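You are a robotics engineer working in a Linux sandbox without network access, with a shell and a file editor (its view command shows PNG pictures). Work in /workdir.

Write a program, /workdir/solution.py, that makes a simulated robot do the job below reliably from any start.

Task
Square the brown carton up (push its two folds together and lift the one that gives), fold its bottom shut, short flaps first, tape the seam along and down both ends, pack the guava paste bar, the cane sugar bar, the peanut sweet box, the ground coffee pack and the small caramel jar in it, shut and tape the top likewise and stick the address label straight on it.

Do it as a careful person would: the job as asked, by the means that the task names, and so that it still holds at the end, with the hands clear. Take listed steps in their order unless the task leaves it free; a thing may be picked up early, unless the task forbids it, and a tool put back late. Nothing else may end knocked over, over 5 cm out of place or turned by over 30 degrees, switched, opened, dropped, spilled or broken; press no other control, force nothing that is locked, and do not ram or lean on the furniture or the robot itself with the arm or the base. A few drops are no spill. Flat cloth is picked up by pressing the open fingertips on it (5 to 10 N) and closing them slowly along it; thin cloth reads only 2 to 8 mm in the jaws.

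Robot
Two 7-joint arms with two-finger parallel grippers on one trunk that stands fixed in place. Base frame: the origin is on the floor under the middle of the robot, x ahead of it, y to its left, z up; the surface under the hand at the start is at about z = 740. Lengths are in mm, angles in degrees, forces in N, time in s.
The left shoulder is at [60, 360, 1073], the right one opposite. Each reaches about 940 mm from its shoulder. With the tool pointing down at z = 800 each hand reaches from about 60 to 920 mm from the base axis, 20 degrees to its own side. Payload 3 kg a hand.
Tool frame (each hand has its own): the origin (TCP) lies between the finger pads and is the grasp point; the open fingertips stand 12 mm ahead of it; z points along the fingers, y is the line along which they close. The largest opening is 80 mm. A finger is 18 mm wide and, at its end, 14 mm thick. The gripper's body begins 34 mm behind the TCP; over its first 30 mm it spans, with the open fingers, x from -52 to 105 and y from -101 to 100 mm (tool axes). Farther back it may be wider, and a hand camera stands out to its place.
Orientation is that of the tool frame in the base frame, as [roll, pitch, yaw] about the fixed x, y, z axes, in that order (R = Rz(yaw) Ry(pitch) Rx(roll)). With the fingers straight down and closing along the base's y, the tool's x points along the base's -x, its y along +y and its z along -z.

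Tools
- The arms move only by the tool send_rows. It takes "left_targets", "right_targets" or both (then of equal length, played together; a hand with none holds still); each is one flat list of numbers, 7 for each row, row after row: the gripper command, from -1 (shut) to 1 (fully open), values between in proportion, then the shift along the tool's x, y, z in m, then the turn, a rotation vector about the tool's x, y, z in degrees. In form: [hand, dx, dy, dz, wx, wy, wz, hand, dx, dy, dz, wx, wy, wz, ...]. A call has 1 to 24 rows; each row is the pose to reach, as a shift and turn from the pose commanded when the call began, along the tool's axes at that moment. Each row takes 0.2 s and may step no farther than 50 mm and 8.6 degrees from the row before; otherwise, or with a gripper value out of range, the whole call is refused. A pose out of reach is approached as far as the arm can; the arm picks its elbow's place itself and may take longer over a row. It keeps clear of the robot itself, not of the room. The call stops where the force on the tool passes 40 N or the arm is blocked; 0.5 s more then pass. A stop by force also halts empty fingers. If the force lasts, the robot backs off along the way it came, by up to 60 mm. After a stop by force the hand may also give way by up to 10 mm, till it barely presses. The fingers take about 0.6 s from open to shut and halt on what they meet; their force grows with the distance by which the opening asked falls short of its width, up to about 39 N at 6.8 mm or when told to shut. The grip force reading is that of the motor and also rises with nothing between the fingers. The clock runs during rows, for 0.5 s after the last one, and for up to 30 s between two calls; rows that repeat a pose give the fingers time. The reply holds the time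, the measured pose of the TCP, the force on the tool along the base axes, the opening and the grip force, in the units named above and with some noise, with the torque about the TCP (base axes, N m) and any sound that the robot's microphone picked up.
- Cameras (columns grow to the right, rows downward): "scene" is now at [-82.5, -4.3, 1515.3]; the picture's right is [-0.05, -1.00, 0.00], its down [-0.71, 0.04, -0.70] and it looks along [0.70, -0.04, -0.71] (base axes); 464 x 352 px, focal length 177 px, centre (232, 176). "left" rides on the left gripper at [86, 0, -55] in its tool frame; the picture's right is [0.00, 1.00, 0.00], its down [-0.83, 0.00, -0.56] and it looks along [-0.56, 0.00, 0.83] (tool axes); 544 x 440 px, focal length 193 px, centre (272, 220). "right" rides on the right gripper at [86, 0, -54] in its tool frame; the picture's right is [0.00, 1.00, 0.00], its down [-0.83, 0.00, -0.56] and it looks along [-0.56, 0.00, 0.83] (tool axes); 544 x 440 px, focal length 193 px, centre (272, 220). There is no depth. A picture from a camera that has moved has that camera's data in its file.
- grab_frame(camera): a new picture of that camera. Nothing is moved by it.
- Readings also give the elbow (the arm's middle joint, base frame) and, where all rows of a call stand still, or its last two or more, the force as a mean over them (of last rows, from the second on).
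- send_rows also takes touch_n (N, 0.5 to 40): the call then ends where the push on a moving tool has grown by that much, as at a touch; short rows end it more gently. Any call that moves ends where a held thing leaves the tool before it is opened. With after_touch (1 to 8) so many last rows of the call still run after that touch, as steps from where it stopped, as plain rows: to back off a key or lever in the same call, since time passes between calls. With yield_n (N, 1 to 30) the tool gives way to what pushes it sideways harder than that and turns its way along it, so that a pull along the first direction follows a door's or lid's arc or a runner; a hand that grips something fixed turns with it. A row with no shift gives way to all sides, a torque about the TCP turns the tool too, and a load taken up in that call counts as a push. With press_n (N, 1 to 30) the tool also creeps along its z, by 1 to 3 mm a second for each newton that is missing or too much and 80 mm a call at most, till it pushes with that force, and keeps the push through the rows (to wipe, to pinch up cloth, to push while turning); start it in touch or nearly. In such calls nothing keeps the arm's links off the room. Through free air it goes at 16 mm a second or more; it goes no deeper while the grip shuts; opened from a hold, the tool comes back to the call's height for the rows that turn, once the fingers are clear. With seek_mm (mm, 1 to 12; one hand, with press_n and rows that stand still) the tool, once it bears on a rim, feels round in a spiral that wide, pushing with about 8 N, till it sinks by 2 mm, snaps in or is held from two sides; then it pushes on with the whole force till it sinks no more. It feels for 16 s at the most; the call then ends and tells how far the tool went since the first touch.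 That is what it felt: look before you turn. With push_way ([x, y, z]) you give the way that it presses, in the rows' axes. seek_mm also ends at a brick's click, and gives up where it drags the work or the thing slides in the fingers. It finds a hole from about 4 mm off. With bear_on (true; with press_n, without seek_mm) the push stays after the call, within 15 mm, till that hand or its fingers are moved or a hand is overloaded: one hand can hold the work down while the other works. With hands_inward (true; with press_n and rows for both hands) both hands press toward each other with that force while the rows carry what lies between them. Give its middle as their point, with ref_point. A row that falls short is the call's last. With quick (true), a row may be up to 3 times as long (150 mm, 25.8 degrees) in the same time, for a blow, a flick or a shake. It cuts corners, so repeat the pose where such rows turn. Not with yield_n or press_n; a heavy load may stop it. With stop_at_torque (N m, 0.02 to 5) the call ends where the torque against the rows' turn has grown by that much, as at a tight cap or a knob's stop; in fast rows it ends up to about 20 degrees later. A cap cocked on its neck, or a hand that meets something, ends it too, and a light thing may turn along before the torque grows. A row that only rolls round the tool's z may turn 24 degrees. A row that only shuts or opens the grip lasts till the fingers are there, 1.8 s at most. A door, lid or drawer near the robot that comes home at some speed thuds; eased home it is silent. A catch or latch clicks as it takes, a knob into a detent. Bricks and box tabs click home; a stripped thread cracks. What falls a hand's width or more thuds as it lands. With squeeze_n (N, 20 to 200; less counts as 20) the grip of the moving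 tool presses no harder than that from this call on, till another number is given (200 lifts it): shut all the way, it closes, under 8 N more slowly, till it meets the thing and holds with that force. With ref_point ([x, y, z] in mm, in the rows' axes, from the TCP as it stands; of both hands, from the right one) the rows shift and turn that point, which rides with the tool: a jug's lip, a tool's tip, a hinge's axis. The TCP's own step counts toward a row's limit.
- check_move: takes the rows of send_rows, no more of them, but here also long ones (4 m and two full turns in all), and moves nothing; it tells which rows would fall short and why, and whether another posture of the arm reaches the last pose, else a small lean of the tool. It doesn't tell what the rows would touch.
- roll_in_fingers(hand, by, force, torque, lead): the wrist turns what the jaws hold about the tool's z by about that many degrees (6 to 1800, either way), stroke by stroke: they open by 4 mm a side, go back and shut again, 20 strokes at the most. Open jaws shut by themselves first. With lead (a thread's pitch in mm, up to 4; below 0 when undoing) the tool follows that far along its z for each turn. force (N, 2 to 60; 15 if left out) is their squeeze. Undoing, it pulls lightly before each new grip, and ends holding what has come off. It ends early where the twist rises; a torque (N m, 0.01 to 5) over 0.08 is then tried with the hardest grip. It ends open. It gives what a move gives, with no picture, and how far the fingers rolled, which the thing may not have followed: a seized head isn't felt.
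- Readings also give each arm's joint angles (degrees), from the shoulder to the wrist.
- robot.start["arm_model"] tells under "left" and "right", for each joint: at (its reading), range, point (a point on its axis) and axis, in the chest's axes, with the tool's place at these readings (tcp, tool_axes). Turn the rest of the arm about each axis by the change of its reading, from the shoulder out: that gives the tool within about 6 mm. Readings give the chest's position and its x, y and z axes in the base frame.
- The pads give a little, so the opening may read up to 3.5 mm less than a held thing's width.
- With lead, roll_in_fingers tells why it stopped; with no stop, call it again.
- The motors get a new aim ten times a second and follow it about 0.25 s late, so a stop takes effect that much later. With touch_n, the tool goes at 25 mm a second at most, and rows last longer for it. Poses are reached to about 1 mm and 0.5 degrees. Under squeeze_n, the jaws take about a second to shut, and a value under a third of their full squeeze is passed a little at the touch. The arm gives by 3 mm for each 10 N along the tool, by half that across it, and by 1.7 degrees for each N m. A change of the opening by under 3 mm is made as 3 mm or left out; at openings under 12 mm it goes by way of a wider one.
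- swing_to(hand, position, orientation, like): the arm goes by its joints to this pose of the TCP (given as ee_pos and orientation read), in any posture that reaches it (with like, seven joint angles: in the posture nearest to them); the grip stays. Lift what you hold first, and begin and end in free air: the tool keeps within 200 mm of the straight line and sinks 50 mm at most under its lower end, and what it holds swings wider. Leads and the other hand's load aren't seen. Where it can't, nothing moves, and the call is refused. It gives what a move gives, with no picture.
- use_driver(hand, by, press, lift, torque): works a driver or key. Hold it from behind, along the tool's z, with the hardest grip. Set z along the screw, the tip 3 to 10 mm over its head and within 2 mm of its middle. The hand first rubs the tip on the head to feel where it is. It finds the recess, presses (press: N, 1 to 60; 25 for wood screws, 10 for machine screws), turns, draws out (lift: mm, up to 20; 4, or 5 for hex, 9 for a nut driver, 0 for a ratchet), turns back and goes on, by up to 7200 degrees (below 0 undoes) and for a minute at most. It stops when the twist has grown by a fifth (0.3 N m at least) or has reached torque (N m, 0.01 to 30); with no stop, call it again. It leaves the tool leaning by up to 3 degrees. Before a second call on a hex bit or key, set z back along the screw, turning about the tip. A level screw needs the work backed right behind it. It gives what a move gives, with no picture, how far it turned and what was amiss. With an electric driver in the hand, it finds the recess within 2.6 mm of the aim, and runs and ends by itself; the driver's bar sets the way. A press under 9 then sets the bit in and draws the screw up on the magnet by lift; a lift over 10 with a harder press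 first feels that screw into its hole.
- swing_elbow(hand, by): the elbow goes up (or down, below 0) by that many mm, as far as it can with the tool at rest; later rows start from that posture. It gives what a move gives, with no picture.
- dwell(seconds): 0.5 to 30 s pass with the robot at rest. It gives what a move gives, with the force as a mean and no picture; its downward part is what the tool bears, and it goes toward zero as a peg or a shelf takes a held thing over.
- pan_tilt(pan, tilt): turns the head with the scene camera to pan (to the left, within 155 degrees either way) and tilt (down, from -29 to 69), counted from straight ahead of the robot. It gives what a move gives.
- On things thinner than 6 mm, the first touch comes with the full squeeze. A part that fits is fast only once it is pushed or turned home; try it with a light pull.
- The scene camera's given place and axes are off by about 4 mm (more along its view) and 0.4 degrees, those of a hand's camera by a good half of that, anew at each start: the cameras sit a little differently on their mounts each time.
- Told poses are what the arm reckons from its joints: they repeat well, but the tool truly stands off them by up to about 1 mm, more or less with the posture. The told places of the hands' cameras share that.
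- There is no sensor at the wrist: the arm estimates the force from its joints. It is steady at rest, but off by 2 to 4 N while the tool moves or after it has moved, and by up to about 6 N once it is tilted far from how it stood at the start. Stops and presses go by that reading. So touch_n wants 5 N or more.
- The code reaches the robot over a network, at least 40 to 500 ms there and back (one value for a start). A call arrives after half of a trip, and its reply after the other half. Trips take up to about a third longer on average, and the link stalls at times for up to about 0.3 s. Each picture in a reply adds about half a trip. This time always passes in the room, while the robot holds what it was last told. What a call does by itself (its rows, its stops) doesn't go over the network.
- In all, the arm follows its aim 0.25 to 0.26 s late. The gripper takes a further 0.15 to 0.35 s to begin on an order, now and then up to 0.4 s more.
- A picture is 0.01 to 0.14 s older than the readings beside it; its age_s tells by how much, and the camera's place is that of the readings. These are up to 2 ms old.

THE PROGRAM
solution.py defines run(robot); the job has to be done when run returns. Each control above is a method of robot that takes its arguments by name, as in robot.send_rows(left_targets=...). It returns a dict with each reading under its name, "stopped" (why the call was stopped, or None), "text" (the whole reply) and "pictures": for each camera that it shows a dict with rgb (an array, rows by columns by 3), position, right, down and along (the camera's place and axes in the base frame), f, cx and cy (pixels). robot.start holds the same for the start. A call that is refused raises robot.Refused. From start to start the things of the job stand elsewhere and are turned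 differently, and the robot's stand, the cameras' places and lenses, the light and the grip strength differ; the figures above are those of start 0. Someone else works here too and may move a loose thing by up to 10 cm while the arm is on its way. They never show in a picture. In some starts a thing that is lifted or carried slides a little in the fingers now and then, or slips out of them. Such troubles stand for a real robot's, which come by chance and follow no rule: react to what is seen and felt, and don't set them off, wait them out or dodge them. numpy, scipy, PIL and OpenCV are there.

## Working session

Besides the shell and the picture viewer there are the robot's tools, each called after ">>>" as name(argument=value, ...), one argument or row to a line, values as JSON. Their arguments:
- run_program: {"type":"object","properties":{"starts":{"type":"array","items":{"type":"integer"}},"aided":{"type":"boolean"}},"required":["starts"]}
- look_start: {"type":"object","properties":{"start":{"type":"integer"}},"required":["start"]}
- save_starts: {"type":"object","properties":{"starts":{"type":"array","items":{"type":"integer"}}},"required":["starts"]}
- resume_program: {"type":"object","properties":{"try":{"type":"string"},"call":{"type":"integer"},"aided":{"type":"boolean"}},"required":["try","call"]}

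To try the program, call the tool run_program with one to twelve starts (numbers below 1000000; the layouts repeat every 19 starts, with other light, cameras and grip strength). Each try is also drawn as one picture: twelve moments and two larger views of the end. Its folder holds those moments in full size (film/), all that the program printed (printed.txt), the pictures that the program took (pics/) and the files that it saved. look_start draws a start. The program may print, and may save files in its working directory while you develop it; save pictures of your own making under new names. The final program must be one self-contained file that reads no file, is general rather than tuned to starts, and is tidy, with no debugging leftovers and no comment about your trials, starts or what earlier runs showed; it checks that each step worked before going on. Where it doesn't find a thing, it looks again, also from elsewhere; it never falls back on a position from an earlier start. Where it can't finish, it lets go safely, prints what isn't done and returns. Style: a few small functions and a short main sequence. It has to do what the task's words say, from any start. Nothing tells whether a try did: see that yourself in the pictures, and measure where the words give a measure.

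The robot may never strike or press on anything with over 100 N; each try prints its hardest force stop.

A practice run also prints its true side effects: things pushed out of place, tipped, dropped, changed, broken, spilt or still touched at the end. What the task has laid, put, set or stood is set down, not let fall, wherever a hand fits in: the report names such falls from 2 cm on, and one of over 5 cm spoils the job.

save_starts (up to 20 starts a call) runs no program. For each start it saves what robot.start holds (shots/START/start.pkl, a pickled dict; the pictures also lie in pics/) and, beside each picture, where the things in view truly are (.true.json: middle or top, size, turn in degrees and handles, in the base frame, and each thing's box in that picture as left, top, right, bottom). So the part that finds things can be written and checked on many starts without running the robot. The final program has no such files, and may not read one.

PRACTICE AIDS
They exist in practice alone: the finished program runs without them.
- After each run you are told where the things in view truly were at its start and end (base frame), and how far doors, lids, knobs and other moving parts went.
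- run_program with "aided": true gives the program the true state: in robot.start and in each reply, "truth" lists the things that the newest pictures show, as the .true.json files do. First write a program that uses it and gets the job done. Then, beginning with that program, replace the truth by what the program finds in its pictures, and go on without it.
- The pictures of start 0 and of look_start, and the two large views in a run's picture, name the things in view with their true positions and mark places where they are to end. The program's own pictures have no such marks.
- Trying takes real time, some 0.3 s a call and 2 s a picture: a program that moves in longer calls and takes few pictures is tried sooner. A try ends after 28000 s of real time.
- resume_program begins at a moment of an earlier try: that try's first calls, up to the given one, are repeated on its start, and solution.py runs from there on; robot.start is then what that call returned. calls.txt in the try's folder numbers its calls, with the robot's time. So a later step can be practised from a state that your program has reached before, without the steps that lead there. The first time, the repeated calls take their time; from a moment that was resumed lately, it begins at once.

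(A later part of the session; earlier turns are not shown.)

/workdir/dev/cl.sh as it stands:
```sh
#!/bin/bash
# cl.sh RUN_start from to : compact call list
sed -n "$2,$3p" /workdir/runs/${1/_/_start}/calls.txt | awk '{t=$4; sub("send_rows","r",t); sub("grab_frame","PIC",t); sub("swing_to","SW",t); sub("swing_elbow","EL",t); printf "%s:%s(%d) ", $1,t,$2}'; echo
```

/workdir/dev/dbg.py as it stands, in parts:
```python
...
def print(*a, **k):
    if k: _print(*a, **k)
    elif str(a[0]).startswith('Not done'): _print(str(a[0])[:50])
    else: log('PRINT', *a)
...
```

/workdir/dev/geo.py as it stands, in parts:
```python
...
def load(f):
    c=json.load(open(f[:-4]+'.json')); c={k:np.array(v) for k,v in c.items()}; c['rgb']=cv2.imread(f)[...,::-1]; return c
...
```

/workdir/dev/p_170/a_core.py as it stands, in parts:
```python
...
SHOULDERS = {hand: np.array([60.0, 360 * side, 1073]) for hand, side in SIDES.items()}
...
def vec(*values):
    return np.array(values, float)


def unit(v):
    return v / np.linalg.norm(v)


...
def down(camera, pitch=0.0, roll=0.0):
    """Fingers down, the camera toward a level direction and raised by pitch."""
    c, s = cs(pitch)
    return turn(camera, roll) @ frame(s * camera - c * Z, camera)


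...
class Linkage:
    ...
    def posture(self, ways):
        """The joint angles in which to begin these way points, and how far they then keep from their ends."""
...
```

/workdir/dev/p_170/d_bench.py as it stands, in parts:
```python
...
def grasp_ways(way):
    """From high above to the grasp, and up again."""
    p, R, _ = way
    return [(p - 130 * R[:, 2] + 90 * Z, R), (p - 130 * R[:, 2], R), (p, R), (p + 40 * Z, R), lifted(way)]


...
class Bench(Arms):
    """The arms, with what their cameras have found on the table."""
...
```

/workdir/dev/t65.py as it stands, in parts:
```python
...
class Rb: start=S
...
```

View /workdir/runs/172_start165/watch.png

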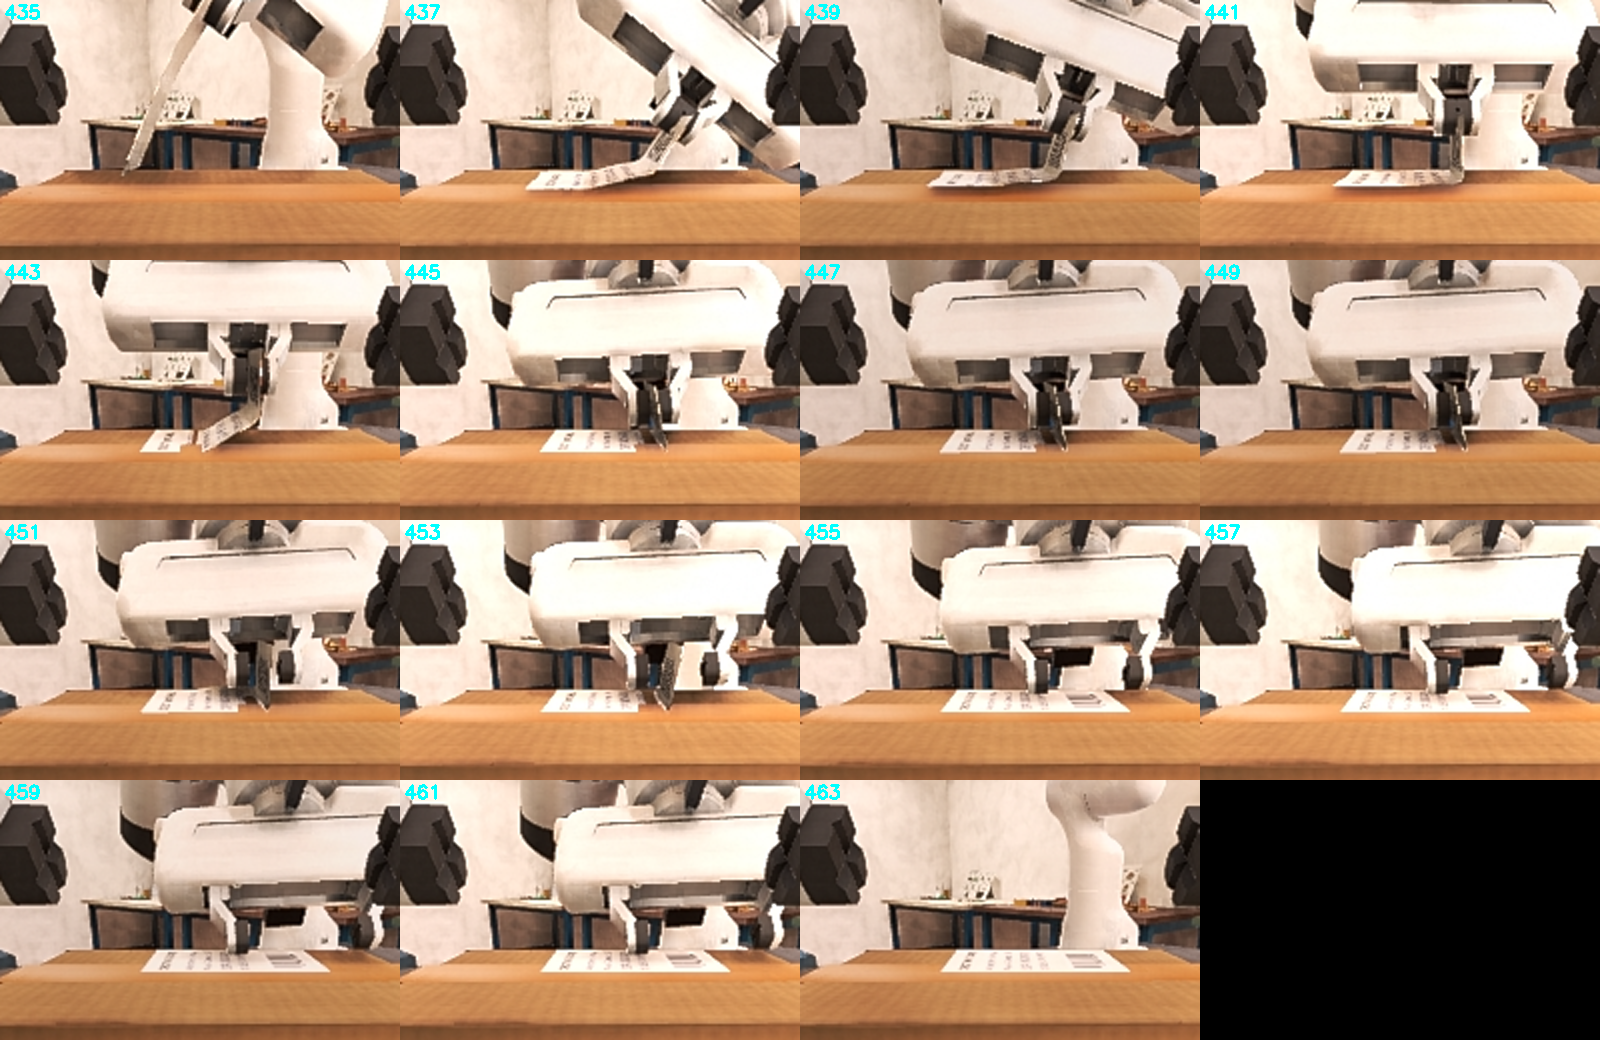

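View /workdir/runs/170_start207/film.png

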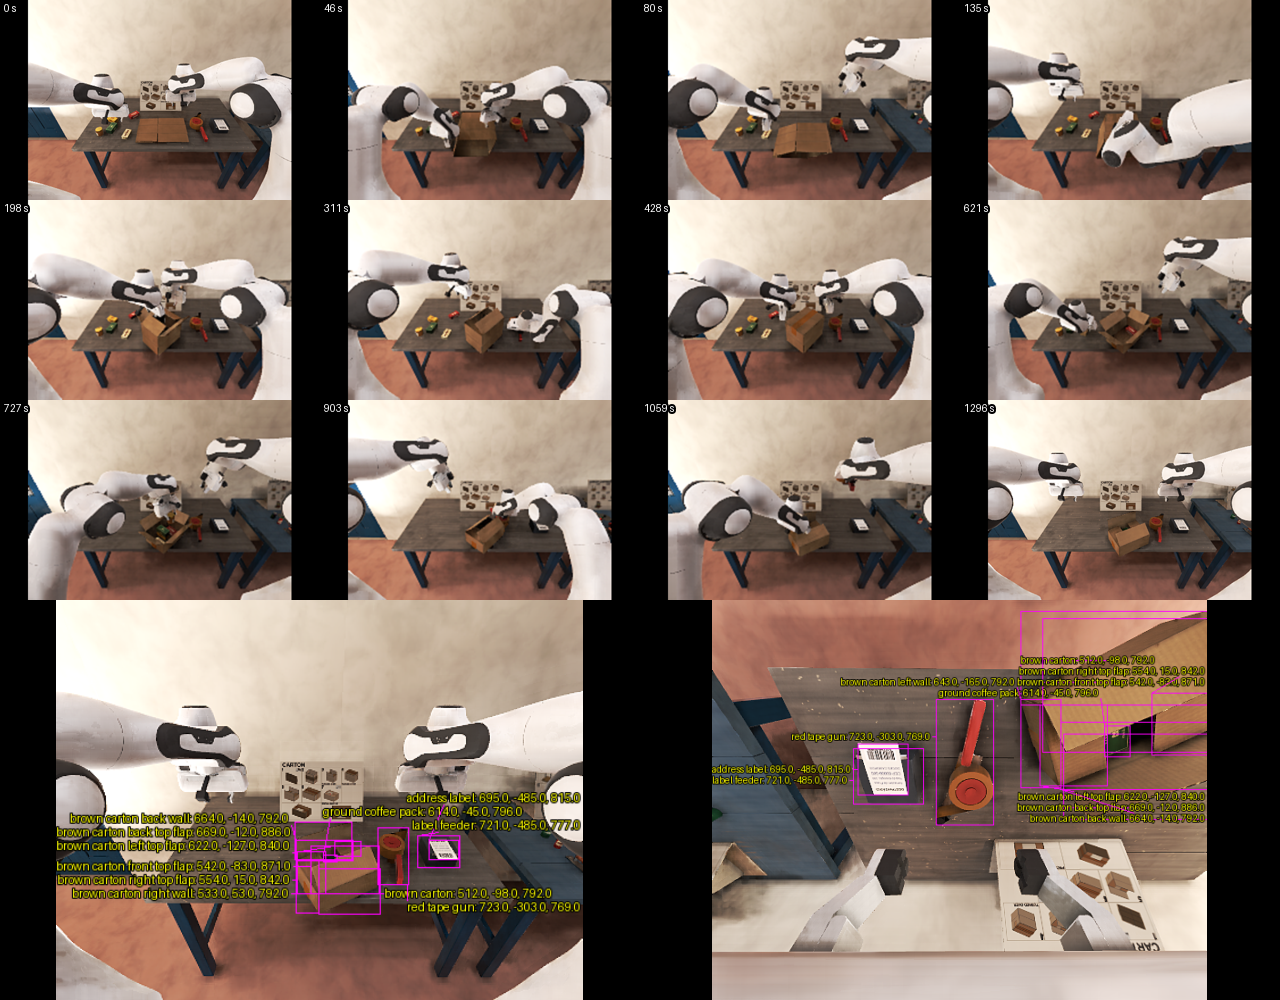

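```bash
cd /workdir/dev; sed -n 1,246p p/g_tape.py; sed -n 286,310p p/g_tape.py
```

```text
# ---------------------------------------------------------------- the tape

GRIP, NOSE = 50.0, 233.0
GUN_TO_TOOL = down(X, 26)


def span(point):
    """The level distance from the right shoulder."""
    return np.linalg.norm((point - SHOULDERS["right"])[:2])


def gun_grasp(gun):
    """So pitched that the handle's end rests against the hand and the gun cannot swivel."""
    return gun.at(GRIP, 0, 29), turn(Z, gun.yaw) @ GUN_TO_TOOL, 40


def gun_stand(bench, obstacles, form=GUN_ON_PLATE):
    """The gun by its place, moved and turned just as far as the hand and the arm need to take it."""
    gun = bench.gun_place or bench.things[GUN]
    options = [replace(gun, x=gun.x + dx, y=gun.y + dy, yaw=gun.yaw - turned, form=form)
               for dx, dy, turned in product((0, 40, -40), (0, *range(10, 60, 5), *range(-120, 121, 20)), (0, 12))]

    def clearance(option):
        return min(bench.grasp_room("right", gun_grasp(option), obstacles),
                   gap(np.vstack([skin(b, 30) for b in option.body()]), obstacles) + 12)

    return roomiest(sorted(options, key=gun.distance), clearance, 12)


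def hold_gun(bench, grasp, leeway=4):
    bench.take("right", bench.approach("right", GUN, grasp), 22, leeway)
    bench.gun_place = bench.gun_place or bench.things[GUN]


def shift_gun(bench, goal):
    """Take the gun's handle from above in any way that there is room for, and bring the gun to a goal."""
    def grasp(gun, roll, along, twist, pitch):
        height = gun.form.coloured[0].middle[2] + 16 - (pitch + abs(roll)) / 3
        return gun.at(along, 0, height), down(heading(gun.yaw + twist), pitch, roll), 40 + abs(roll) / 2

    def clearance(style):
        return min(bench.grasp_room("right", way, bench.around(GUN)) for way in (grasp(gun, *style), grasp(goal, 0, *style[1:])))

    gun = bench.things[GUN]
    grips = (GRIP, 20, -20) if gun.form is GUN_ON_PLATE else (38, 10)
    styles = list(product((0, 15, -15, 28, -28), grips, (0, 180), (0, 20, -15, 35)))
    style = roomiest(styles, clearance, 9)
    if arm_room("right", grasp(gun, *style), bench.carton.blocks()) < 2:
        aside = work_spot(bench)
        shift_carton(bench, aside["x"], aside["y"] + 110, aside["yaw"])
        bench.measure_carton()
        style = roomiest(styles, clearance, 9)
    hold_gun(bench, lambda gun: grasp(gun, *style), 4 + abs(style[0]) / 2)
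    p, R, _ = grasp(goal, 0, *style[1:])
    if style[0] or goal.distance(bench.things[GUN]) > 70 or cs(goal.yaw - bench.things[GUN].yaw)[0] < 0.9:
        bench.shift("right", 110 * Z, step=12)
        bench.carry("right", p + 110 * Z, R)
        bench.lower("right", p)
    else:
        bench.move(right=(p + Z, R), step=8, swivel=2)
    bench.grip("right", 40)
    bench.shift("right", 150 * Z)
    bench.things[GUN] = goal


def turn_gun_over(bench):
    """Lift the upset gun by its handle's end until it hangs, and lay it down on its other side."""
    def grasp(gun, twist, pitch):
        return gun.at(-40, 0, 24), down(heading(gun.yaw + twist), pitch), 40

    def clearance(style):
        return bench.grasp_room("right", grasp(bench.things[GUN], *style), bench.around(GUN))

    styles = list(product((0, 180), (0, 20, -10)))
    if max(map(clearance, styles)) < 2:
        shift_gun(bench, gun_stand(bench, bench.around(GUN), GUN_UPSET))
    twist, pitch = roomiest(styles, clearance, 6)
    hold_gun(bench, lambda gun: grasp(gun, twist, pitch))
    p, ahead, stand = bench.aim["right"][0], heading(bench.things[GUN].yaw), gun_stand(bench, bench.around(GUN))
    bench.move(right=[(p + 200 * (1 - c) * ahead + 300 * s * Z,) for c, s in map(cs, range(10, 81, 10))], step=20)
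    camera = -heading(stand.yaw + twist)
    bench.carry("right", stand.at(110, 0, 340), down(camera))
    bench.move(right=[(stand.at(280 - 320 * s, 0, 287 * c + 29 * s + 2), down(camera, -48 * c * cs(twist)[0]))
                      for c, s in map(cs, range(0, 91, 6))], step=15, swivel=4)
    bench.grip("right", 40)
    bench.shift("right", 150 * Z)


def draw_gun_near(bench, by):
    """Draw the gun toward the robot with the fingertips on its roll."""
    body, R = bench.things[GUN].body(), down(X, 8)
    points, p = np.vstack([skin(b, 30) for b in body]), body[1].middle + (-25, 0, 52)
    shift = roomiest([vec(-by, y, 0) for y in (0, 40, -40, 80, -80)],
                     lambda option: gap(points + option, bench.around(GUN)), 10)
    bench.swing("right", *lifted((p, R)))
    bench.move(right=[(p + 30 * Z, R, 0), (p,)], step=15)
    bench.press("right", 15, -Z)
    bench.rub("right", shift, 15, -Z, step=10)
    bench.shift("right", 150 * Z)


def tip_gun_back(bench):
    """Push the roll of the gun that stands on its edge until it tips onto its plate."""
    gun = bench.things[GUN]
    way = gun.at(130, -65, 100), down(heading(gun.yaw - 90)), 0
    high, hover, *_ = grasp_ways(way)
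    bench.swing("right", *high, bench.linkage["right"].posture(grasp_ways(way))[0])
    bench.move(right=[(*hover, 0), way], step=20)
    bench.move(right=(gun.at(130, 45, 100),), step=5)
    bench.shift("right", 150 * Z)


def find_gun(bench):
    bench.find(GUN)
    if bench.things[GUN].form is GUN_ON_EDGE:
        tip_gun_back(bench)
        bench.find(GUN)
    roll, handle = (span(bench.things[GUN].at(along, 0, 0)) for along in (130, 0))
    if handle > 800 and roll < min(handle + 60, 880):
        draw_gun_near(bench, handle - 750)
        bench.find(GUN)
    if bench.things[GUN].form is GUN_UPSET:
        turn_gun_over(bench)
        bench.find(GUN)
    require(bench.things[GUN].form is GUN_ON_PLATE, "the gun does not lie on its plate")
    return bench.things[GUN]


def lay_out_for_taping(bench):
    """See that gun and carton lie where both arms can work."""
    gun, stand = find_gun(bench), gun_stand(bench, bench.obstacles(GUN))
    if gun.distance(stand) > 80 or bench.grasp_room("right", gun_grasp(gun), bench.around(GUN)) < 7:
        shift_gun(bench, gun_stand(bench, bench.around(GUN)))
    carton, spot = bench.carton, work_spot(bench)
    if (np.hypot(carton.x - spot["x"], (carton.y - spot["y"]) / 2) > 18 or abs(carton.yaw - spot["yaw"]) > 5
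            or span(carton.at(END + 196, 0, 0)) > 853):
        play = np.clip(spot["yaw"] - carton.yaw, -3, 3)  # by which it lags in the hands
        shift_carton(bench, spot["x"], spot["y"], spot["yaw"] + play)
        bench.measure_carton()


def take_gun(bench):
    hold_gun(bench, gun_grasp)
    bench.shift("right", 30 * Z, step=8)
    bench.shift("right", 90 * Z)


def put_gun_down(bench, gun):
    p, R, _ = gun_grasp(gun)
    bench.move(right=[(vec(*p[:2], bench.carton.at(0, 0, 70)[2]), R), (p + 40 * Z,)])
    bench.lower("right", p - Z)
    require(bench.pose("right")[0][2] < p[2] + 12, "the gun does not get down to the table")
    bench.grip("right", 40)
    bench.shift("right", 230 * Z)
    bench.things[GUN] = gun


def hold_down(bench, u, w, R, height):
    """Keep the long flaps, and the carton with them, down with the left fingertips."""
    carton = bench.carton
    bench.move(left=[(carton.at(u, 150, height + 45), R, 80), (carton.at(u, w, height + 45),), (carton.at(u, w, height),)])
    bench.move(left=(carton.at(u, w, 20),), step=8)
    bench.press("left", 28, -Z, rows=10, bear_on=True)


def release(bench):
    bench.shift("left", 36 * Z, step=6)
    bench.move(left=(bench.carton.at(-70, 170, 120),))


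class Roller:
    """Leads the gun's roller to places (u, z, slant). At slant 0 the gun points down, at 90 back along the seam."""

    def __init__(self, bench):
        self.bench, self.carton, self.offset = bench, bench.carton, vec(NOSE - GRIP, -31, 0)

    def way(self, u, z, slant):
        c, s = cs(slant)
        gun = frame(-self.carton.w, -s * self.carton.u - c * Z)
        return self.carton.at(u, 0, z) - gun @ self.offset, gun @ GUN_TO_TOOL, 0

    def place(self):
        p, R = self.bench.pose("right")
        return p + R @ GUN_TO_TOOL.T @ self.offset - self.carton.at(0, 0, 0)

    def go(self, *places, step=6, **options):
        return self.bench.move(right=[self.way(*place) for place in places], step=step, **options)

    def feel_wall(self, *place):
        require(self.go(place, step=4, touch_n=5), "the roller finds no wall")
        return self.place() @ self.carton.u

    def feel_top(self):
        """Set the roller down on the top, which tells how much farther than thought it stands from the hand."""
        self.bench.press("right", 10, -Z, rows=7)
        farther = self.place()[2] - 15.5
        self.offset[0] += farther
        return farther

    def along_top(self, u):
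        self.bench.rub("right", (self.way(u, 0, -4)[0] - self.bench.aim["right"][0]) * (1, 1, 0), 10, -Z, step=7)
        require(self.bench.width("right") < 25, "the roller has caught")


def bring_gun_round(bench, p, R):
    """Turn the gun while it lies level and low, and only then roll it up: it would tumble far if it fell on its nose."""
    carton = bench.carton
    beside = vec(*carton.at(275, -160, 0)[:2], TABLE + 150)
    bench.move(right=[(beside,), *((beside, turn(Z, yaw) @ GUN_TO_TOOL) for yaw in (-80, carton.yaw - 115))])
    bench.elbow("right", 1400)  # from its highest place, it goes down on the outer side
    bench.move(right=(vec(*p[:2], TABLE + 210), R))
    bench.elbow("right", (bench.last["right_elbow"][2] + SHOULDERS["right"][2]) / 2)


def tape_far_end(bench, roller):
    """Roll up the far wall and hop onto the top. Gives where the roller meets that wall."""
    carton = bench.carton
    low = max(-46, TABLE + 64 - RIMS[carton.stance])
    bring_gun_round(bench, *roller.way(163, low, 60)[:2])
    hold_down(bench, -70, 0, down(-carton.u, -10), 75)
    roller.go((163, low, 60), step=20)
    bench.sounds.clear()
    for depth in (5.5, 8):
        wall = roller.feel_wall(114, low, 60)
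        roller.go(*[(wall - depth, low, 60)] * 2, (wall - depth, -18, 65), (wall - depth, 1, 68))
        if "rip" in bench.sounds:
            break
        roller.go((wall + 12, 1, 68), (wall + 12, low, 60))
    require("rip" in bench.sounds, "the tape has not taken hold")
    roller.go((wall + 2, 2, 68), (wall + 1, 15, 50), (wall - 7, 26, 25), step=12)
    bench.elbow("right", 1110)
    roller.go((wall - 15, 26, 10), step=12)
    bench.elbow("right", 1110)
    roller.go((54 + 0.4 * wall, 26, -4), (54 + 0.4 * wall, 22, -4), step=12)
    return wall - cs(60)[1] * roller.feel_top()


def tape_seam(bench, roller, wall):
    """Roll along the seam. Half way, the left hand gives way and holds the carton at its side instead."""
    carton = bench.carton
    roller.along_top(25)
    release(bench)
    hold_down(bench, -30, 68, down(carton.w, -47), 35)
    roller.along_top(wall + 19)


    tape_seam(bench, roller, wall)
    tape_near_end(bench, roller, wall)
    stand = gun_stand(bench, bench.around(GUN))
    try:
        put_gun_down(bench, stand)
    except Failed:
        let_go(bench)
        attempt(bench, "put the gun down", partial(return_gun, goal=stand))
    check_tape(bench)


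def return_gun(bench, goal=None):
    """Bring the gun back to its place if it has strayed or fallen."""
    gun, goal = find_gun(bench), goal or bench.gun_place
    if bench.fallen or max(np.linalg.norm(goal.at(along, 0, 0) - gun.at(along, 0, 0)) for along in (0, 130)) > 30:
        shift_gun(bench, goal)
```

```bash
cd /workdir/dev; cat p/f_flaps.py; ./cl.sh 170_207 385 540; cat mp.py
```

```text
# ---------------------------------------------------------------- the flaps

def on_flap(carton, hand, kind, angle, lean=0.0, radius=66.0, face=1):
    """Fingertips on the outer (1) or inner (-1) face of the long or short flap on that hand's side."""
    if kind == "long":
        out, hinge = SIDES[hand] * carton.w, carton.at(0, 0, 0) + SIDES[hand] * carton.across
    else:
        out, hinge = -SIDES[hand] * carton.u, carton.at(-SIDES[hand] * END, 0, -CARD)
    (c, s), R = cs(angle), down(out, -lean)
    normal = face * (c * out + s * Z)
    return hinge + radius * (c * Z - s * out) + (2 + 9 * abs(normal @ R[:, 0])) * normal - 12 * R[:, 2], R, 50


def spread(bench, kind):
    """Bend a pair of upright flaps outward so far that they stay there."""
    carton = bench.carton
    skew = 0.1 * (kind == "long")  # the left hand's camera needs more room

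    def inside(angle):
        lean = np.interp(angle, (-40, 0), (0, 12))
        return {hand: on_flap(carton, hand, kind, angle * (1 + skew * side), lean, face=-1)
                for hand, side in SIDES.items()}

    first = 10 + np.clip(max((carton.left, carton.right) if kind == "long" else (carton.near, carton.far)), 2, 12)
    for hand, (p, R, _) in inside(first).items():
        bench.swing(hand, p + vec(0, 60 * SIDES[hand], 130), R)
    bench.move(**in_turn(above_by(inside(first), 70), *map(inside, steps(first, -102, 6))))
    clear = {hand: (p + vec(-40, 0, 125),) for hand, (p, _, _) in inside(-40).items()}
    bench.move(**in_turn(*map(inside, (-80, -60, -40)), clear))


def fold_short_flaps(bench):
    """Fold both short flaps in together, past shut, since they spring back half of the way."""
    carton = bench.carton

    def outside(angle):
        lean = np.interp(angle, (0, 60, 105, 135), (0, 12, 15, 2))
        radius = np.interp(angle, (-60, 0, 90, 135), (79, 68, 58, 50))
        return {hand: on_flap(carton, hand, "short", angle, lean, radius) for hand in SIDES}

    first = min(carton.near, carton.far, 0) - 14
    reach = END + 26 + FLAP * cs(first + 104)[0]
    for hand, (p, R, _) in outside(first).items():
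        beside = vec(*carton.at(-SIDES[hand] * reach, 0, 0)[:2], p[2])
        bench.swing(hand, beside + 125 * Z, R)
        bench.move(**{hand: (beside, R, 50)})
    bench.move(**in_turn(*map(outside, steps(first, 105, 5))))
    bench.move(**in_turn(*map(outside, steps(109, 127, 4))), touch_n=12)
    bench.move(**in_turn(*map(outside, range(105, 40, -10)), above_by(outside(45), 60)))
    bench.move(left=(carton.at(-120, 100, 170),), right=(carton.at(120, -150, 170),))


def fold_long_flaps(bench):
    """Hold the short flaps flat with the left fingertips and fold the long flaps over them."""
    carton = bench.carton

    def outside(hand, angle):
        lean, radius = np.interp(angle, (-60, 0, 60), (10, 25, 38)), np.interp(angle, (-60, -20, 10, 60), (66, 74, 74, 52))
        return on_flap(carton, hand, "long", angle, lean, radius)

    def fold(hand):
        beside = carton.at(0, 190 * SIDES[hand], 20)
        bench.move(**{hand: [(beside + 110 * Z, *outside(hand, -70)[1:]), (beside,)]})
        for first, last in ((-70, 16), (22, 52), (58, 93)):
            require(np.linalg.norm(bench.force(hand)) < 20, "a long flap jams")
            bench.move(**{**bench.aim, hand: [outside(hand, angle) for angle in steps(first, last, 5)]})

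    bench.swing("left", carton.at(0, 100, 170), down(carton.w, -8))
    bench.swing("right", carton.at(0, -190, 170), outside("right", -70)[1])
    bench.move(left=[(carton.at(0, 64, 130), None, 80), (carton.at(0, 64, 65),)])
    bench.move(left=(carton.at(0, 64, 5),), step=8)
    fold("right")
    bench.move(left=[(carton.at(0, 64, 70),), (carton.at(0, 100, 130),)])
    fold("left")
    bench.robot.dwell(seconds=10)  # the crease takes time to set
    bench.move(**{hand: [*(outside(hand, angle) for angle in range(80, 10, -10)),
                         (carton.at(-30, 130 * side, 170), down(side * carton.w))] for hand, side in SIDES.items()})


def spread_long_flaps(bench):
    spread(bench, "long")
    carton = bench.measure_carton(left=-50, right=-50)
    require(max(carton.left, carton.right) < -30, "the long flaps do not stay spread")


def spread_short_flaps(bench):
    spread(bench, "short")
    carton = bench.measure_carton(near=-50, far=-50)
    require(max(carton.near, carton.far) < -30, "the short flaps do not stay spread")


def shut_short_flaps(bench):
    if bench.carton.stance == "upright":
        bench.measure_carton()
    fold_short_flaps(bench)
    carton = bench.measure_carton(near=64, far=64)
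    require(min(carton.near, carton.far) > 40, "the short flaps do not stay in")


def shut_long_flaps(bench):
    fold_long_flaps(bench)
    carton = bench.measure_carton(near=75, far=75, left=45, right=45)
    require(min(carton.left, carton.right) > 25, "the long flaps do not stay in")


385:r(759) 386:r(762) 387:r(764) 388:SW(766) 389:SW(768) 390:PIC(768) 391:PIC(768) 392:SW(772) 393:SW(775) 394:r(777) 395:r(779) 396:r(781) 397:r(786) 398:r(788) 399:r(790) 400:r(791) 401:r(793) 402:r(798) 403:r(800) 404:r(802) 405:dwell(813) 406:r(817) 407:SW(818) 408:SW(821) 409:PIC(821) 410:PIC(821) 411:SW(825) 412:PIC(825) 413:SW(830) 414:SW(834) 415:r(836) 416:PIC(836) 417:r(837) 418:r(840) 419:r(842) 420:r(844) 421:r(845) 422:r(850) 423:EL(851) 424:r(854) 425:r(857) 426:r(859) 427:r(861) 428:r(864) 429:SW(866) 430:r(867) 431:r(869) 432:r(871) 433:r(874) 434:SW(876) 435:SW(879) 436:SW(882) 437:PIC(882) 438:PIC(882) 439:SW(887) 440:PIC(887) 441:SW(891) 442:PIC(892) 443:SW(899) 444:r(902) 445:r(904) 446:r(906) 447:r(908) 448:r(911) 449:r(914) 450:SW(919) 451:r(920) 452:r(922) 453:r(923) 454:r(925) 455:SW(929) 456:SW(932) 457:SW(935) 458:PIC(935) 459:PIC(935) 460:SW(939) 461:PIC(940) 462:SW(944) 463:PIC(944) 464:SW(952) 465:r(954) 466:r(957) 467:r(961) 468:r(962) 469:SW(967) 470:PIC(967) 471:SW(978) 472:r(979) 473:PIC(979) 474:r(980) 475:r(983) 476:r(985) 477:r(987) 478:r(989) 479:SW(994) 480:r(996) 481:r(1001) 482:r(1003) 483:r(1004) 484:SW(1008) 485:SW(1012) 486:r(1013) 487:PIC(1014) 488:r(1015) 489:r(1017) 490:r(1019) 491:r(1021) 492:r(1023) 493:r(1028) 494:EL(1029) 495:r(1033) 496:EL(1034) 497:r(1036) 498:r(1039) 499:r(1041) 500:r(1043) 501:r(1046) 502:r(1047) 503:r(1049) 504:r(1050) 505:SW(1052) 506:SW(1054) 507:SW(1059) 508:r(1060) 509:r(1063) 510:r(1065) 511:r(1066) 512:r(1068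) 513:SW(1073) 514:r(1074) 515:r(1076) 516:r(1079) 517:r(1082) 518:SW(1084) 519:SW(1087) 520:SW(1090) 521:PIC(1090) 522:PIC(1090) 523:SW(1095) 524:PIC(1096) 525:SW(1099) 526:SW(1101) 527:r(1103) 528:r(1104) 529:r(1105) 530:r(1107) 531:r(1110) 532:r(1112) 533:SW(1114) 534:r(1116) 535:r(1118) 536:r(1120) 537:r(1123) 538:SW(1126) 539:SW(1129) 540:SW(1132) 
#!/usr/bin/env python3
"mp.py RUN_start picnumbers... -> /tmp/a.png"
import sys,glob,cv2,numpy as np
d='/workdir/runs/'+sys.argv[1].replace('_','_start')
ims=[]
for n in sys.argv[2:]:
    f=[f for f in glob.glob(f'{d}/pics/{int(n):03d}_*.png')][0]; im=cv2.resize(cv2.imread(f),(544,440))[:350].copy(); cv2.putText(im,n,(4,18),0,.6,(255,255,0),2); ims.append(im)
while len(ims)%3 and len(ims)>3: ims.append(ims[0]*0)
cv2.imwrite('/tmp/a.png',np.vstack([np.hstack(ims[i:i+3]) for i in range(0,len(ims),3)]))
```

```bash
cd /workdir/dev; ls ../runs/170_start207/pics | grep png | tail -52 | tr '\n' ' '; ls ../runs/170_start207/film
```

```text
329_left.png 332_left.png 347_left.png 348_right.png 350_left.png 353_left.png 368_left.png 369_right.png 371_left.png 374_left.png 389_left.png 390_right.png 392_left.png 395_left.png 410_left.png 411_right.png 413_left.png 416_left.png 431_left.png 432_right.png 445_left.png 446_right.png 465_left.png 466_right.png 468_right.png 472_right.png 494_left.png 495_right.png 497_right.png 499_right.png 516_left.png 517_right.png 519_right.png 521_right.png 529_right.png 532_right.png 547_right.png 584_left.png 585_right.png 587_right.png 605_left.png 606_right.png 608_right.png 625_left.png 626_right.png 629_right.png 646_left.png 647_right.png 649_right.png 667_left.png 668_right.png 670_right.png 00_0s.png
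01_46s.png
02_80s.png
03_135s.png
04_198s.png
05_311s.png
06_428s.png
07_621s.png
08_727s.png
09_903s.png
10_1059s.png
11_1296s.png
```

```bash
cd /workdir/dev; ./mp.py 170_207 465 466 495 497 517 521 547 584 585
```

```text
(no output)
```

View /tmp/a.png

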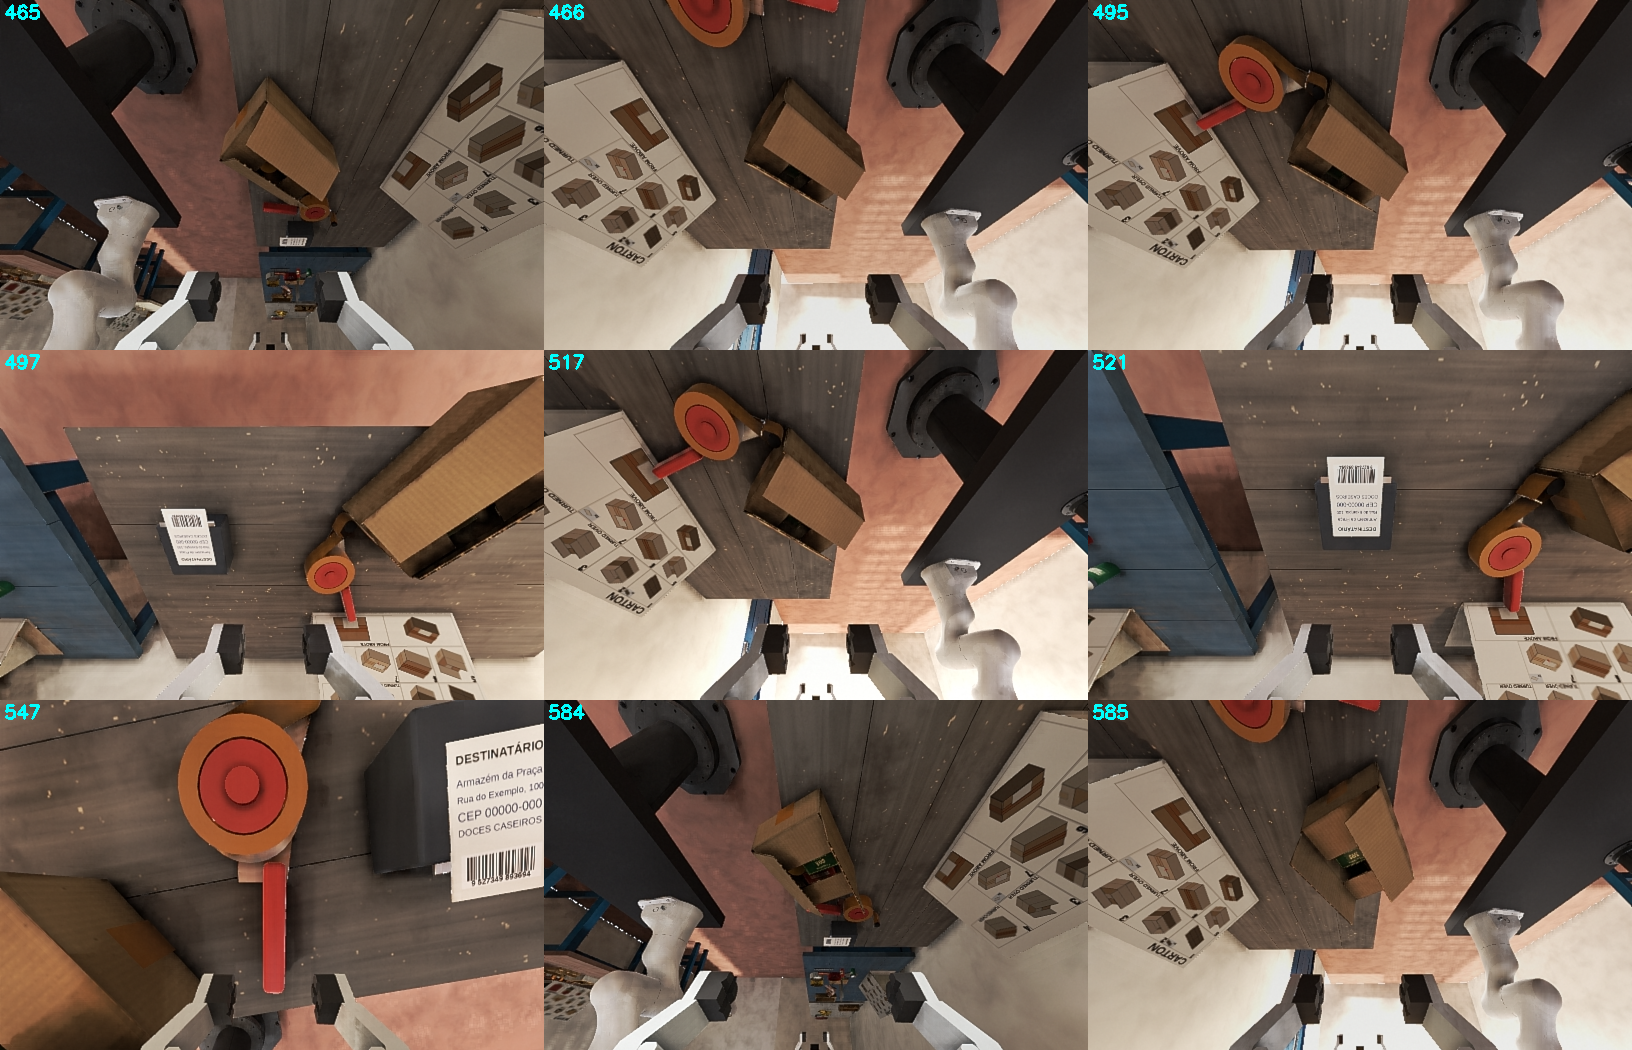

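```bash
cd /workdir/dev; head -20 t65.py; cat p/h_flip.py | sed -n 1,79p; grep -n "def work_spot" -A12 p/*.py | cut -d- -f3-; grep -n "def shift_carton" -A25 p/e_square.py | cut -d- -f2-; ./cl.sh 170_214 250 330; ls ../runs/170_start214/pics | grep png | tail -32 | tr '\n' ' '
```

```text
from ld import *
import pickle,sys
LAY=json.load(open('lay.json')); KEY={GUN:'gun',LABEL:'label'}
S=pickle.load(open('/workdir/shots/0/start.pkl','rb'))
class Rb: start=S
GP=np.vstack([skin(b,10) for b in GUN_BODY])-(GRIP,0,29)
def path(B,g,uend=163,UB=275):
    c=B.carton; p,R,_=gun_grasp(g); r=Roller(B); low=max(-46,TABLE+64-RIMS[c.stance]); pe,Re,_=r.way(uend,low,60); pe=vec(*pe[:2],950)
    t=vec(*c.at(UB,-160,0)[:2],890); p=vec(*p[:2],889)
    ways=[(p,R),(t,R),(t,turn(Z,-80)@GUN_TO_TOOL),(t,turn(Z,c.yaw-115)@GUN_TO_TOOL),(pe,Re)]
    out=[]
    for (a,A),(b,Bm) in zip(ways,ways[1:]):
        s=cv2.Rodrigues(A.T@Bm)[0]
        out+=[(a+k*(b-a),A@cv2.Rodrigues(k*s)[0]) for k in np.linspace(0,1,7)[1:]]
    return [ways[0]]+out
for k in (2,3,0):
    B=Bench(Rb()); L=LAY[str(k)]; B.things={n:Thing(*L[KEY[n]],FORMS[n][0]) for n in KEY}; g=gun_stand(B,B.obstacles(GUN)); print(k,g.x,g.y,g.yaw)
    B.carton=Carton(626,-18,-43,'bottom up',near=88,far=88,left=45,right=50); W=path(B,g); Lk=B.linkage['right']; q=Lk.posture(grasp_ways(gun_grasp(g)))[0]
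    for p,R in grasp_ways(gun_grasp(g))[1:4]+W:
        q,m=Lk.reach(q,p,R); print('  ',p.round(),q.round(),round(m))
# ---------------------------------------------------------------- turning the carton over

def round_corners(x, y, z, yaw, apart):
    """Both hands' open fingers round two opposite upright edges of the carton."""
    def way(side):
        out = -side * heading(yaw - 45)
        return vec(x, y, z) + side * turn(Z, yaw) @ vec(-120, 88.5, 0) + (apart - 16) * out, down(out), 50 + 12 * (apart > 10)
    return {hand: way(side) for hand, side in SIDES.items()}


def on_end_walls(x, y, z, roll_, apart):
    """Both hands' fingertips on the end walls of the carton, which lies along y and is rolled about it."""
    c, s = cs(np.interp(roll_, (0, 180), (8, -8)))

    def way(out):
        R = turn(Y, roll_) @ frame(-c * out - s * Z, s * out - c * Z)
        return vec(x, y, z) + (123.6 + 9 * abs(s) + apart) * out - 12 * R[:, 2], R, 80
    return {hand: way(side * Y) for hand, side in SIDES.items()}


def carry_between(bench, hold, places, squeeze):
    """Close in on the carton with both hands, take it through the places and let go."""
    bench.move(**hold(*places[0], 18))
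    bench.move(**hold(*places[0], 5), step=8)
    bench.move(**hold(*places[0], -squeeze), step=2.5)
    for start, end in zip(places, places[1:]):
        bench.move(**in_turn(*(hold(*place, -squeeze) for place in np.linspace(start, end, 7)[1:])), step=20, swivel=6)
    bench.move(**hold(*places[-1], 18), step=6)
    bench.move(**hold(*places[-1][:2], 1030, places[-1][3], 18))


def shift_carton(bench, x, y, yaw):
    """Slide the carton, its upper flaps folded in, along the table."""
    carton, z = bench.carton, RIMS[bench.carton.stance] - 10
    for hand, (p, R, _) in round_corners(carton.x, carton.y, 1030, carton.yaw, 18).items():
        bench.swing(hand, p, R)
    bench.move(**round_corners(carton.x, carton.y, z + 73, carton.yaw, 18))
    carry_between(bench, round_corners, [(carton.x, carton.y, z, carton.yaw), (x, y, z, yaw)], 1)
    bench.carton = replace(carton, x=x, y=y, yaw=yaw)


def turn_over(bench):
    carton = bench.carton

    def clearance(spot):
        hands = [*on_end_walls(*spot, 848, 0, 25).values(), *on_end_walls(*spot, 821, 180, 18).values()]
        footprint = block((*spot, TABLE + 10), (2 * SIDE, 2 * END + 30, 20))
        return min(room(hands, bench.obstacles()), gap(skin(footprint), bench.obstacles()))

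    x, y = roomiest([(x, y) for y in nearest_first(carton.y, -130, 130, 10) for x in (630, 612)], clearance, 5)
    shift_carton(bench, x, y, -90)
    bench.move(**on_end_walls(x, y, 1020, 0, 25))
    carry_between(bench, on_end_walls, [(x, y, z, roll_) for z, roll_ in (
        (848, 0), (950, 0), (950, 90), (950, 180), (840, 180), (821, 180))], 6)
    bench.carton = Carton(x, y, -90, "upright")
    bench.measure_carton()


def move_to_work_spot(bench):
    """Lead the open carton by its right long flap."""
    carton, goal = bench.carton, replace(bench.carton, **work_spot(bench))

    def pinch(share, height):
        there = replace(carton, **{name: np.interp(share, (0, 1), (getattr(carton, name), getattr(goal, name)))
                                   for name in ("x", "y", "yaw")})
        return there.at(0, -SIDE, height), down(there.u)

    bench.park("left")
    bench.swing("right", *pinch(0, 190))
    bench.move(right=[(*pinch(0, 135), 40), pinch(0, 65)])
    bench.grip("right", 0)
    bench.move(right=[pinch(share, 67) for share in np.linspace(0, 1, 9)], step=12)
    bench.grip("right", 40)
    bench.move(right=pinch(1, 190))
    bench.carton = goal
    carton = bench.measure_carton()
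    require(np.hypot(carton.x - goal.x, carton.y - goal.y) < 15, "the carton has not come along")


p/e_square.py:127:def work_spot(bench):
    """The standing carton, turned so that both arms get at its ends and placed clear of the gun."""
    y = max(-25, gun_stand(bench, bench.obstacles(GUN)).at(GRIP, 0, 0)[1] + 262)
    return dict(x=626, y=y, yaw=np.interp(y, (-30, 70), (-45, -39)))


def stand_up(bench):
    """Take the lying tube by its upper bottom flap and stand it with that end up."""
    carton = bench.carton
    goal = Carton(**work_spot(bench), stance="bottom up", corner=carton.corner)
    p, R = carton.at(-121, -SIDE * cs(carton.corner)[0], 175), frame(carton.u, -carton.w)
    bench.park("left")
    bench.move(right=[(p + 170 * Z, down(-carton.u), 40), (p - 36 * carton.u + 120 * Z, R),
250:r(567) 251:r(569) 252:r(570) 253:r(572) 254:SW(577) 255:r(579) 256:r(581) 257:r(584) 258:r(586) 259:r(588) 260:SW(591) 261:SW(591) 262:PIC(592) 263:PIC(592) 264:SW(596) 265:PIC(596) 266:SW(602) 267:r(603) 268:PIC(603) 269:r(605) 270:r(608) 271:r(610) 272:r(611) 273:r(613) 274:SW(617) 275:r(619) 276:r(621) 277:r(624) 278:r(626) 279:r(628) 280:SW(630) 281:SW(631) 282:PIC(631) 283:PIC(632) 284:SW(635) 285:PIC(635) 286:SW(638) 287:PIC(638) 288:SW(670) 289:PIC(671) 290:SW(680) 291:r(681) 292:PIC(681) 293:r(684) 294:r(686) 295:r(689) 296:r(691) 297:r(693) 298:r(695) 299:r(696) 300:r(699) 301:SW(702) 302:r(704) 303:r(706) 304:r(709) 305:r(713) 306:SW(719) 307:SW(722) 308:SW(725) 309:PIC(725) 310:PIC(726) 311:SW(728) 312:SW(729) 313:PIC(730) 314:PIC(730) 315:SW(733) 316:PIC(734) 317:SW(736) 318:PIC(737) 319:SW(739) 320:PIC(739) 321:SW(772) 322:PIC(772) 323:r(777) 324:r(778) 325:SW(779) 326:r(782) 327:r(784) 328:r(785) 329:r(787) 330:SW(790) 
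460_left.png 461_right.png 464_left.png 465_right.png 467_left.png 469_left.png 471_left.png 474_left.png 494_left.png 495_right.png 498_left.png 499_right.png 501_left.png 503_left.png 505_left.png 508_left.png 528_left.png 529_right.png 532_left.png 533_right.png 535_left.png 537_left.png 539_left.png 542_left.png 562_left.png 563_right.png 566_left.png 567_right.png 569_left.png 571_left.png 573_left.png 576_left.png 
```

```bash
cd /workdir/dev; ls ../runs/170_start214/pics | grep png | sed -n 40,80p | tr '\n' ' '; cat ld.py; cat > t71.py <<'E'
exec(open('t65.py').read().split('for k in (2,3,0)')[0])
B=Bench(Rb()); L=B.linkage['left']
for pitch in (10,26,38,46,55,65,75):
  for y in (262,450):
    row=[]
    for x in (940,970,1000,1030,1060):
        p=vec(x,y,772); R=down(unit((p-SHOULDERS['left'])*(1,1,0)),pitch)
        row.append('%d/%d'%(L.posture([(p,R)])[1],L.posture(grasp_ways((p,R,0)))[1]))
    print(pitch,y,*row)
E
python3 t71.py
```

```text
265_right.png 273_left.png 274_right.png 281_left.png 282_right.png 285_left.png 286_right.png 289_left.png 292_left.png 307_left.png 308_right.png 310_left.png 313_left.png 328_left.png 329_right.png 331_left.png 333_left.png 336_left.png 339_left.png 357_left.png 358_right.png 361_left.png 362_right.png 364_left.png 366_left.png 368_left.png 371_left.png 391_left.png 392_right.png 395_left.png 396_right.png 398_left.png 401_left.png 403_left.png 405_left.png 426_left.png 427_right.png 430_left.png 431_right.png 433_left.png 435_left.png import sys,json,glob,time
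for f in sorted(glob.glob('/workdir/dev/p/*.py')): exec(open(f).read())
np.set_printoptions(precision=2,suppress=True,linewidth=200)
def pic(f):
    c=json.load(open(f[:-4]+'.json')); c={k:np.array(v) for k,v in c.items()}; c['rgb']=cv2.imread(f)[...,::-1]; return c
def V(run,n): return View(pic(glob.glob(f'/workdir/runs/{run}_*/pics/{n:03d}_*.png')[0]))
def g(a,lo,hi): return cv2.cvtColor(np.uint8(np.clip((a-lo)/(hi-lo),0,1)*255),cv2.COLOR_GRAY2BGR)
10 262 -90/-90 -90/-90 -90/-90 -90/-90 -90/-90
10 450 -90/-90 -90/-90 -90/-90 -90/-268 -90/-90
26 262 -90/-90 -90/-90 -90/-90 -90/-90 -90/-90
26 450 -90/-90 -90/-90 -90/-90 -90/-90 -90/-90
38 262 3/4 -90/-90 -90/-90 -90/-90 -90/-90
38 450 4/5 -90/-90 -90/-90 -90/-90 -90/-90
46 262 8/8 -90/-90 -90/-93 -90/-90 -90/-90
46 450 8/9 -90/-90 -90/-90 -90/-90 -90/-90
55 262 7/6 -90/-90 -90/-90 -90/-90 -90/-90
55 450 7/6 -90/-90 -90/-90 -90/-90 -90/-90
65 262 -90/-95 -90/-90 -90/-94 -90/-90 -90/-90
65 450 -90/-95 -90/-95 -90/-90 -90/-90 -90/-95
75 262 -90/-92 -90/-90 -90/-90 -90/-90 -90/-90
75 450 -90/-90 -90/-90 -90/-90 -90/-90 -90/-90
```

```bash
cd /workdir/dev; ./mp.py 170_214 331 333 336 339 364 366; for n in 331 333 336 339; do python3 -c "
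import json;c=json.load(open('/workdir/runs/170_start214/pics/${n}_left.json'));print($n,[round(x) for x in c['position']],[round(x,2) for x in c['along']])"; done
```

```text
331 [534, 328, 1154] [0.56, 0.0, -0.83]
333 [614, 478, 1114] [0.56, 0.0, -0.83]
336 [535, 329, 1154] [0.56, 0.0, -0.83]
339 [878, 232, 965] [0.13, 0.12, -0.98]
```

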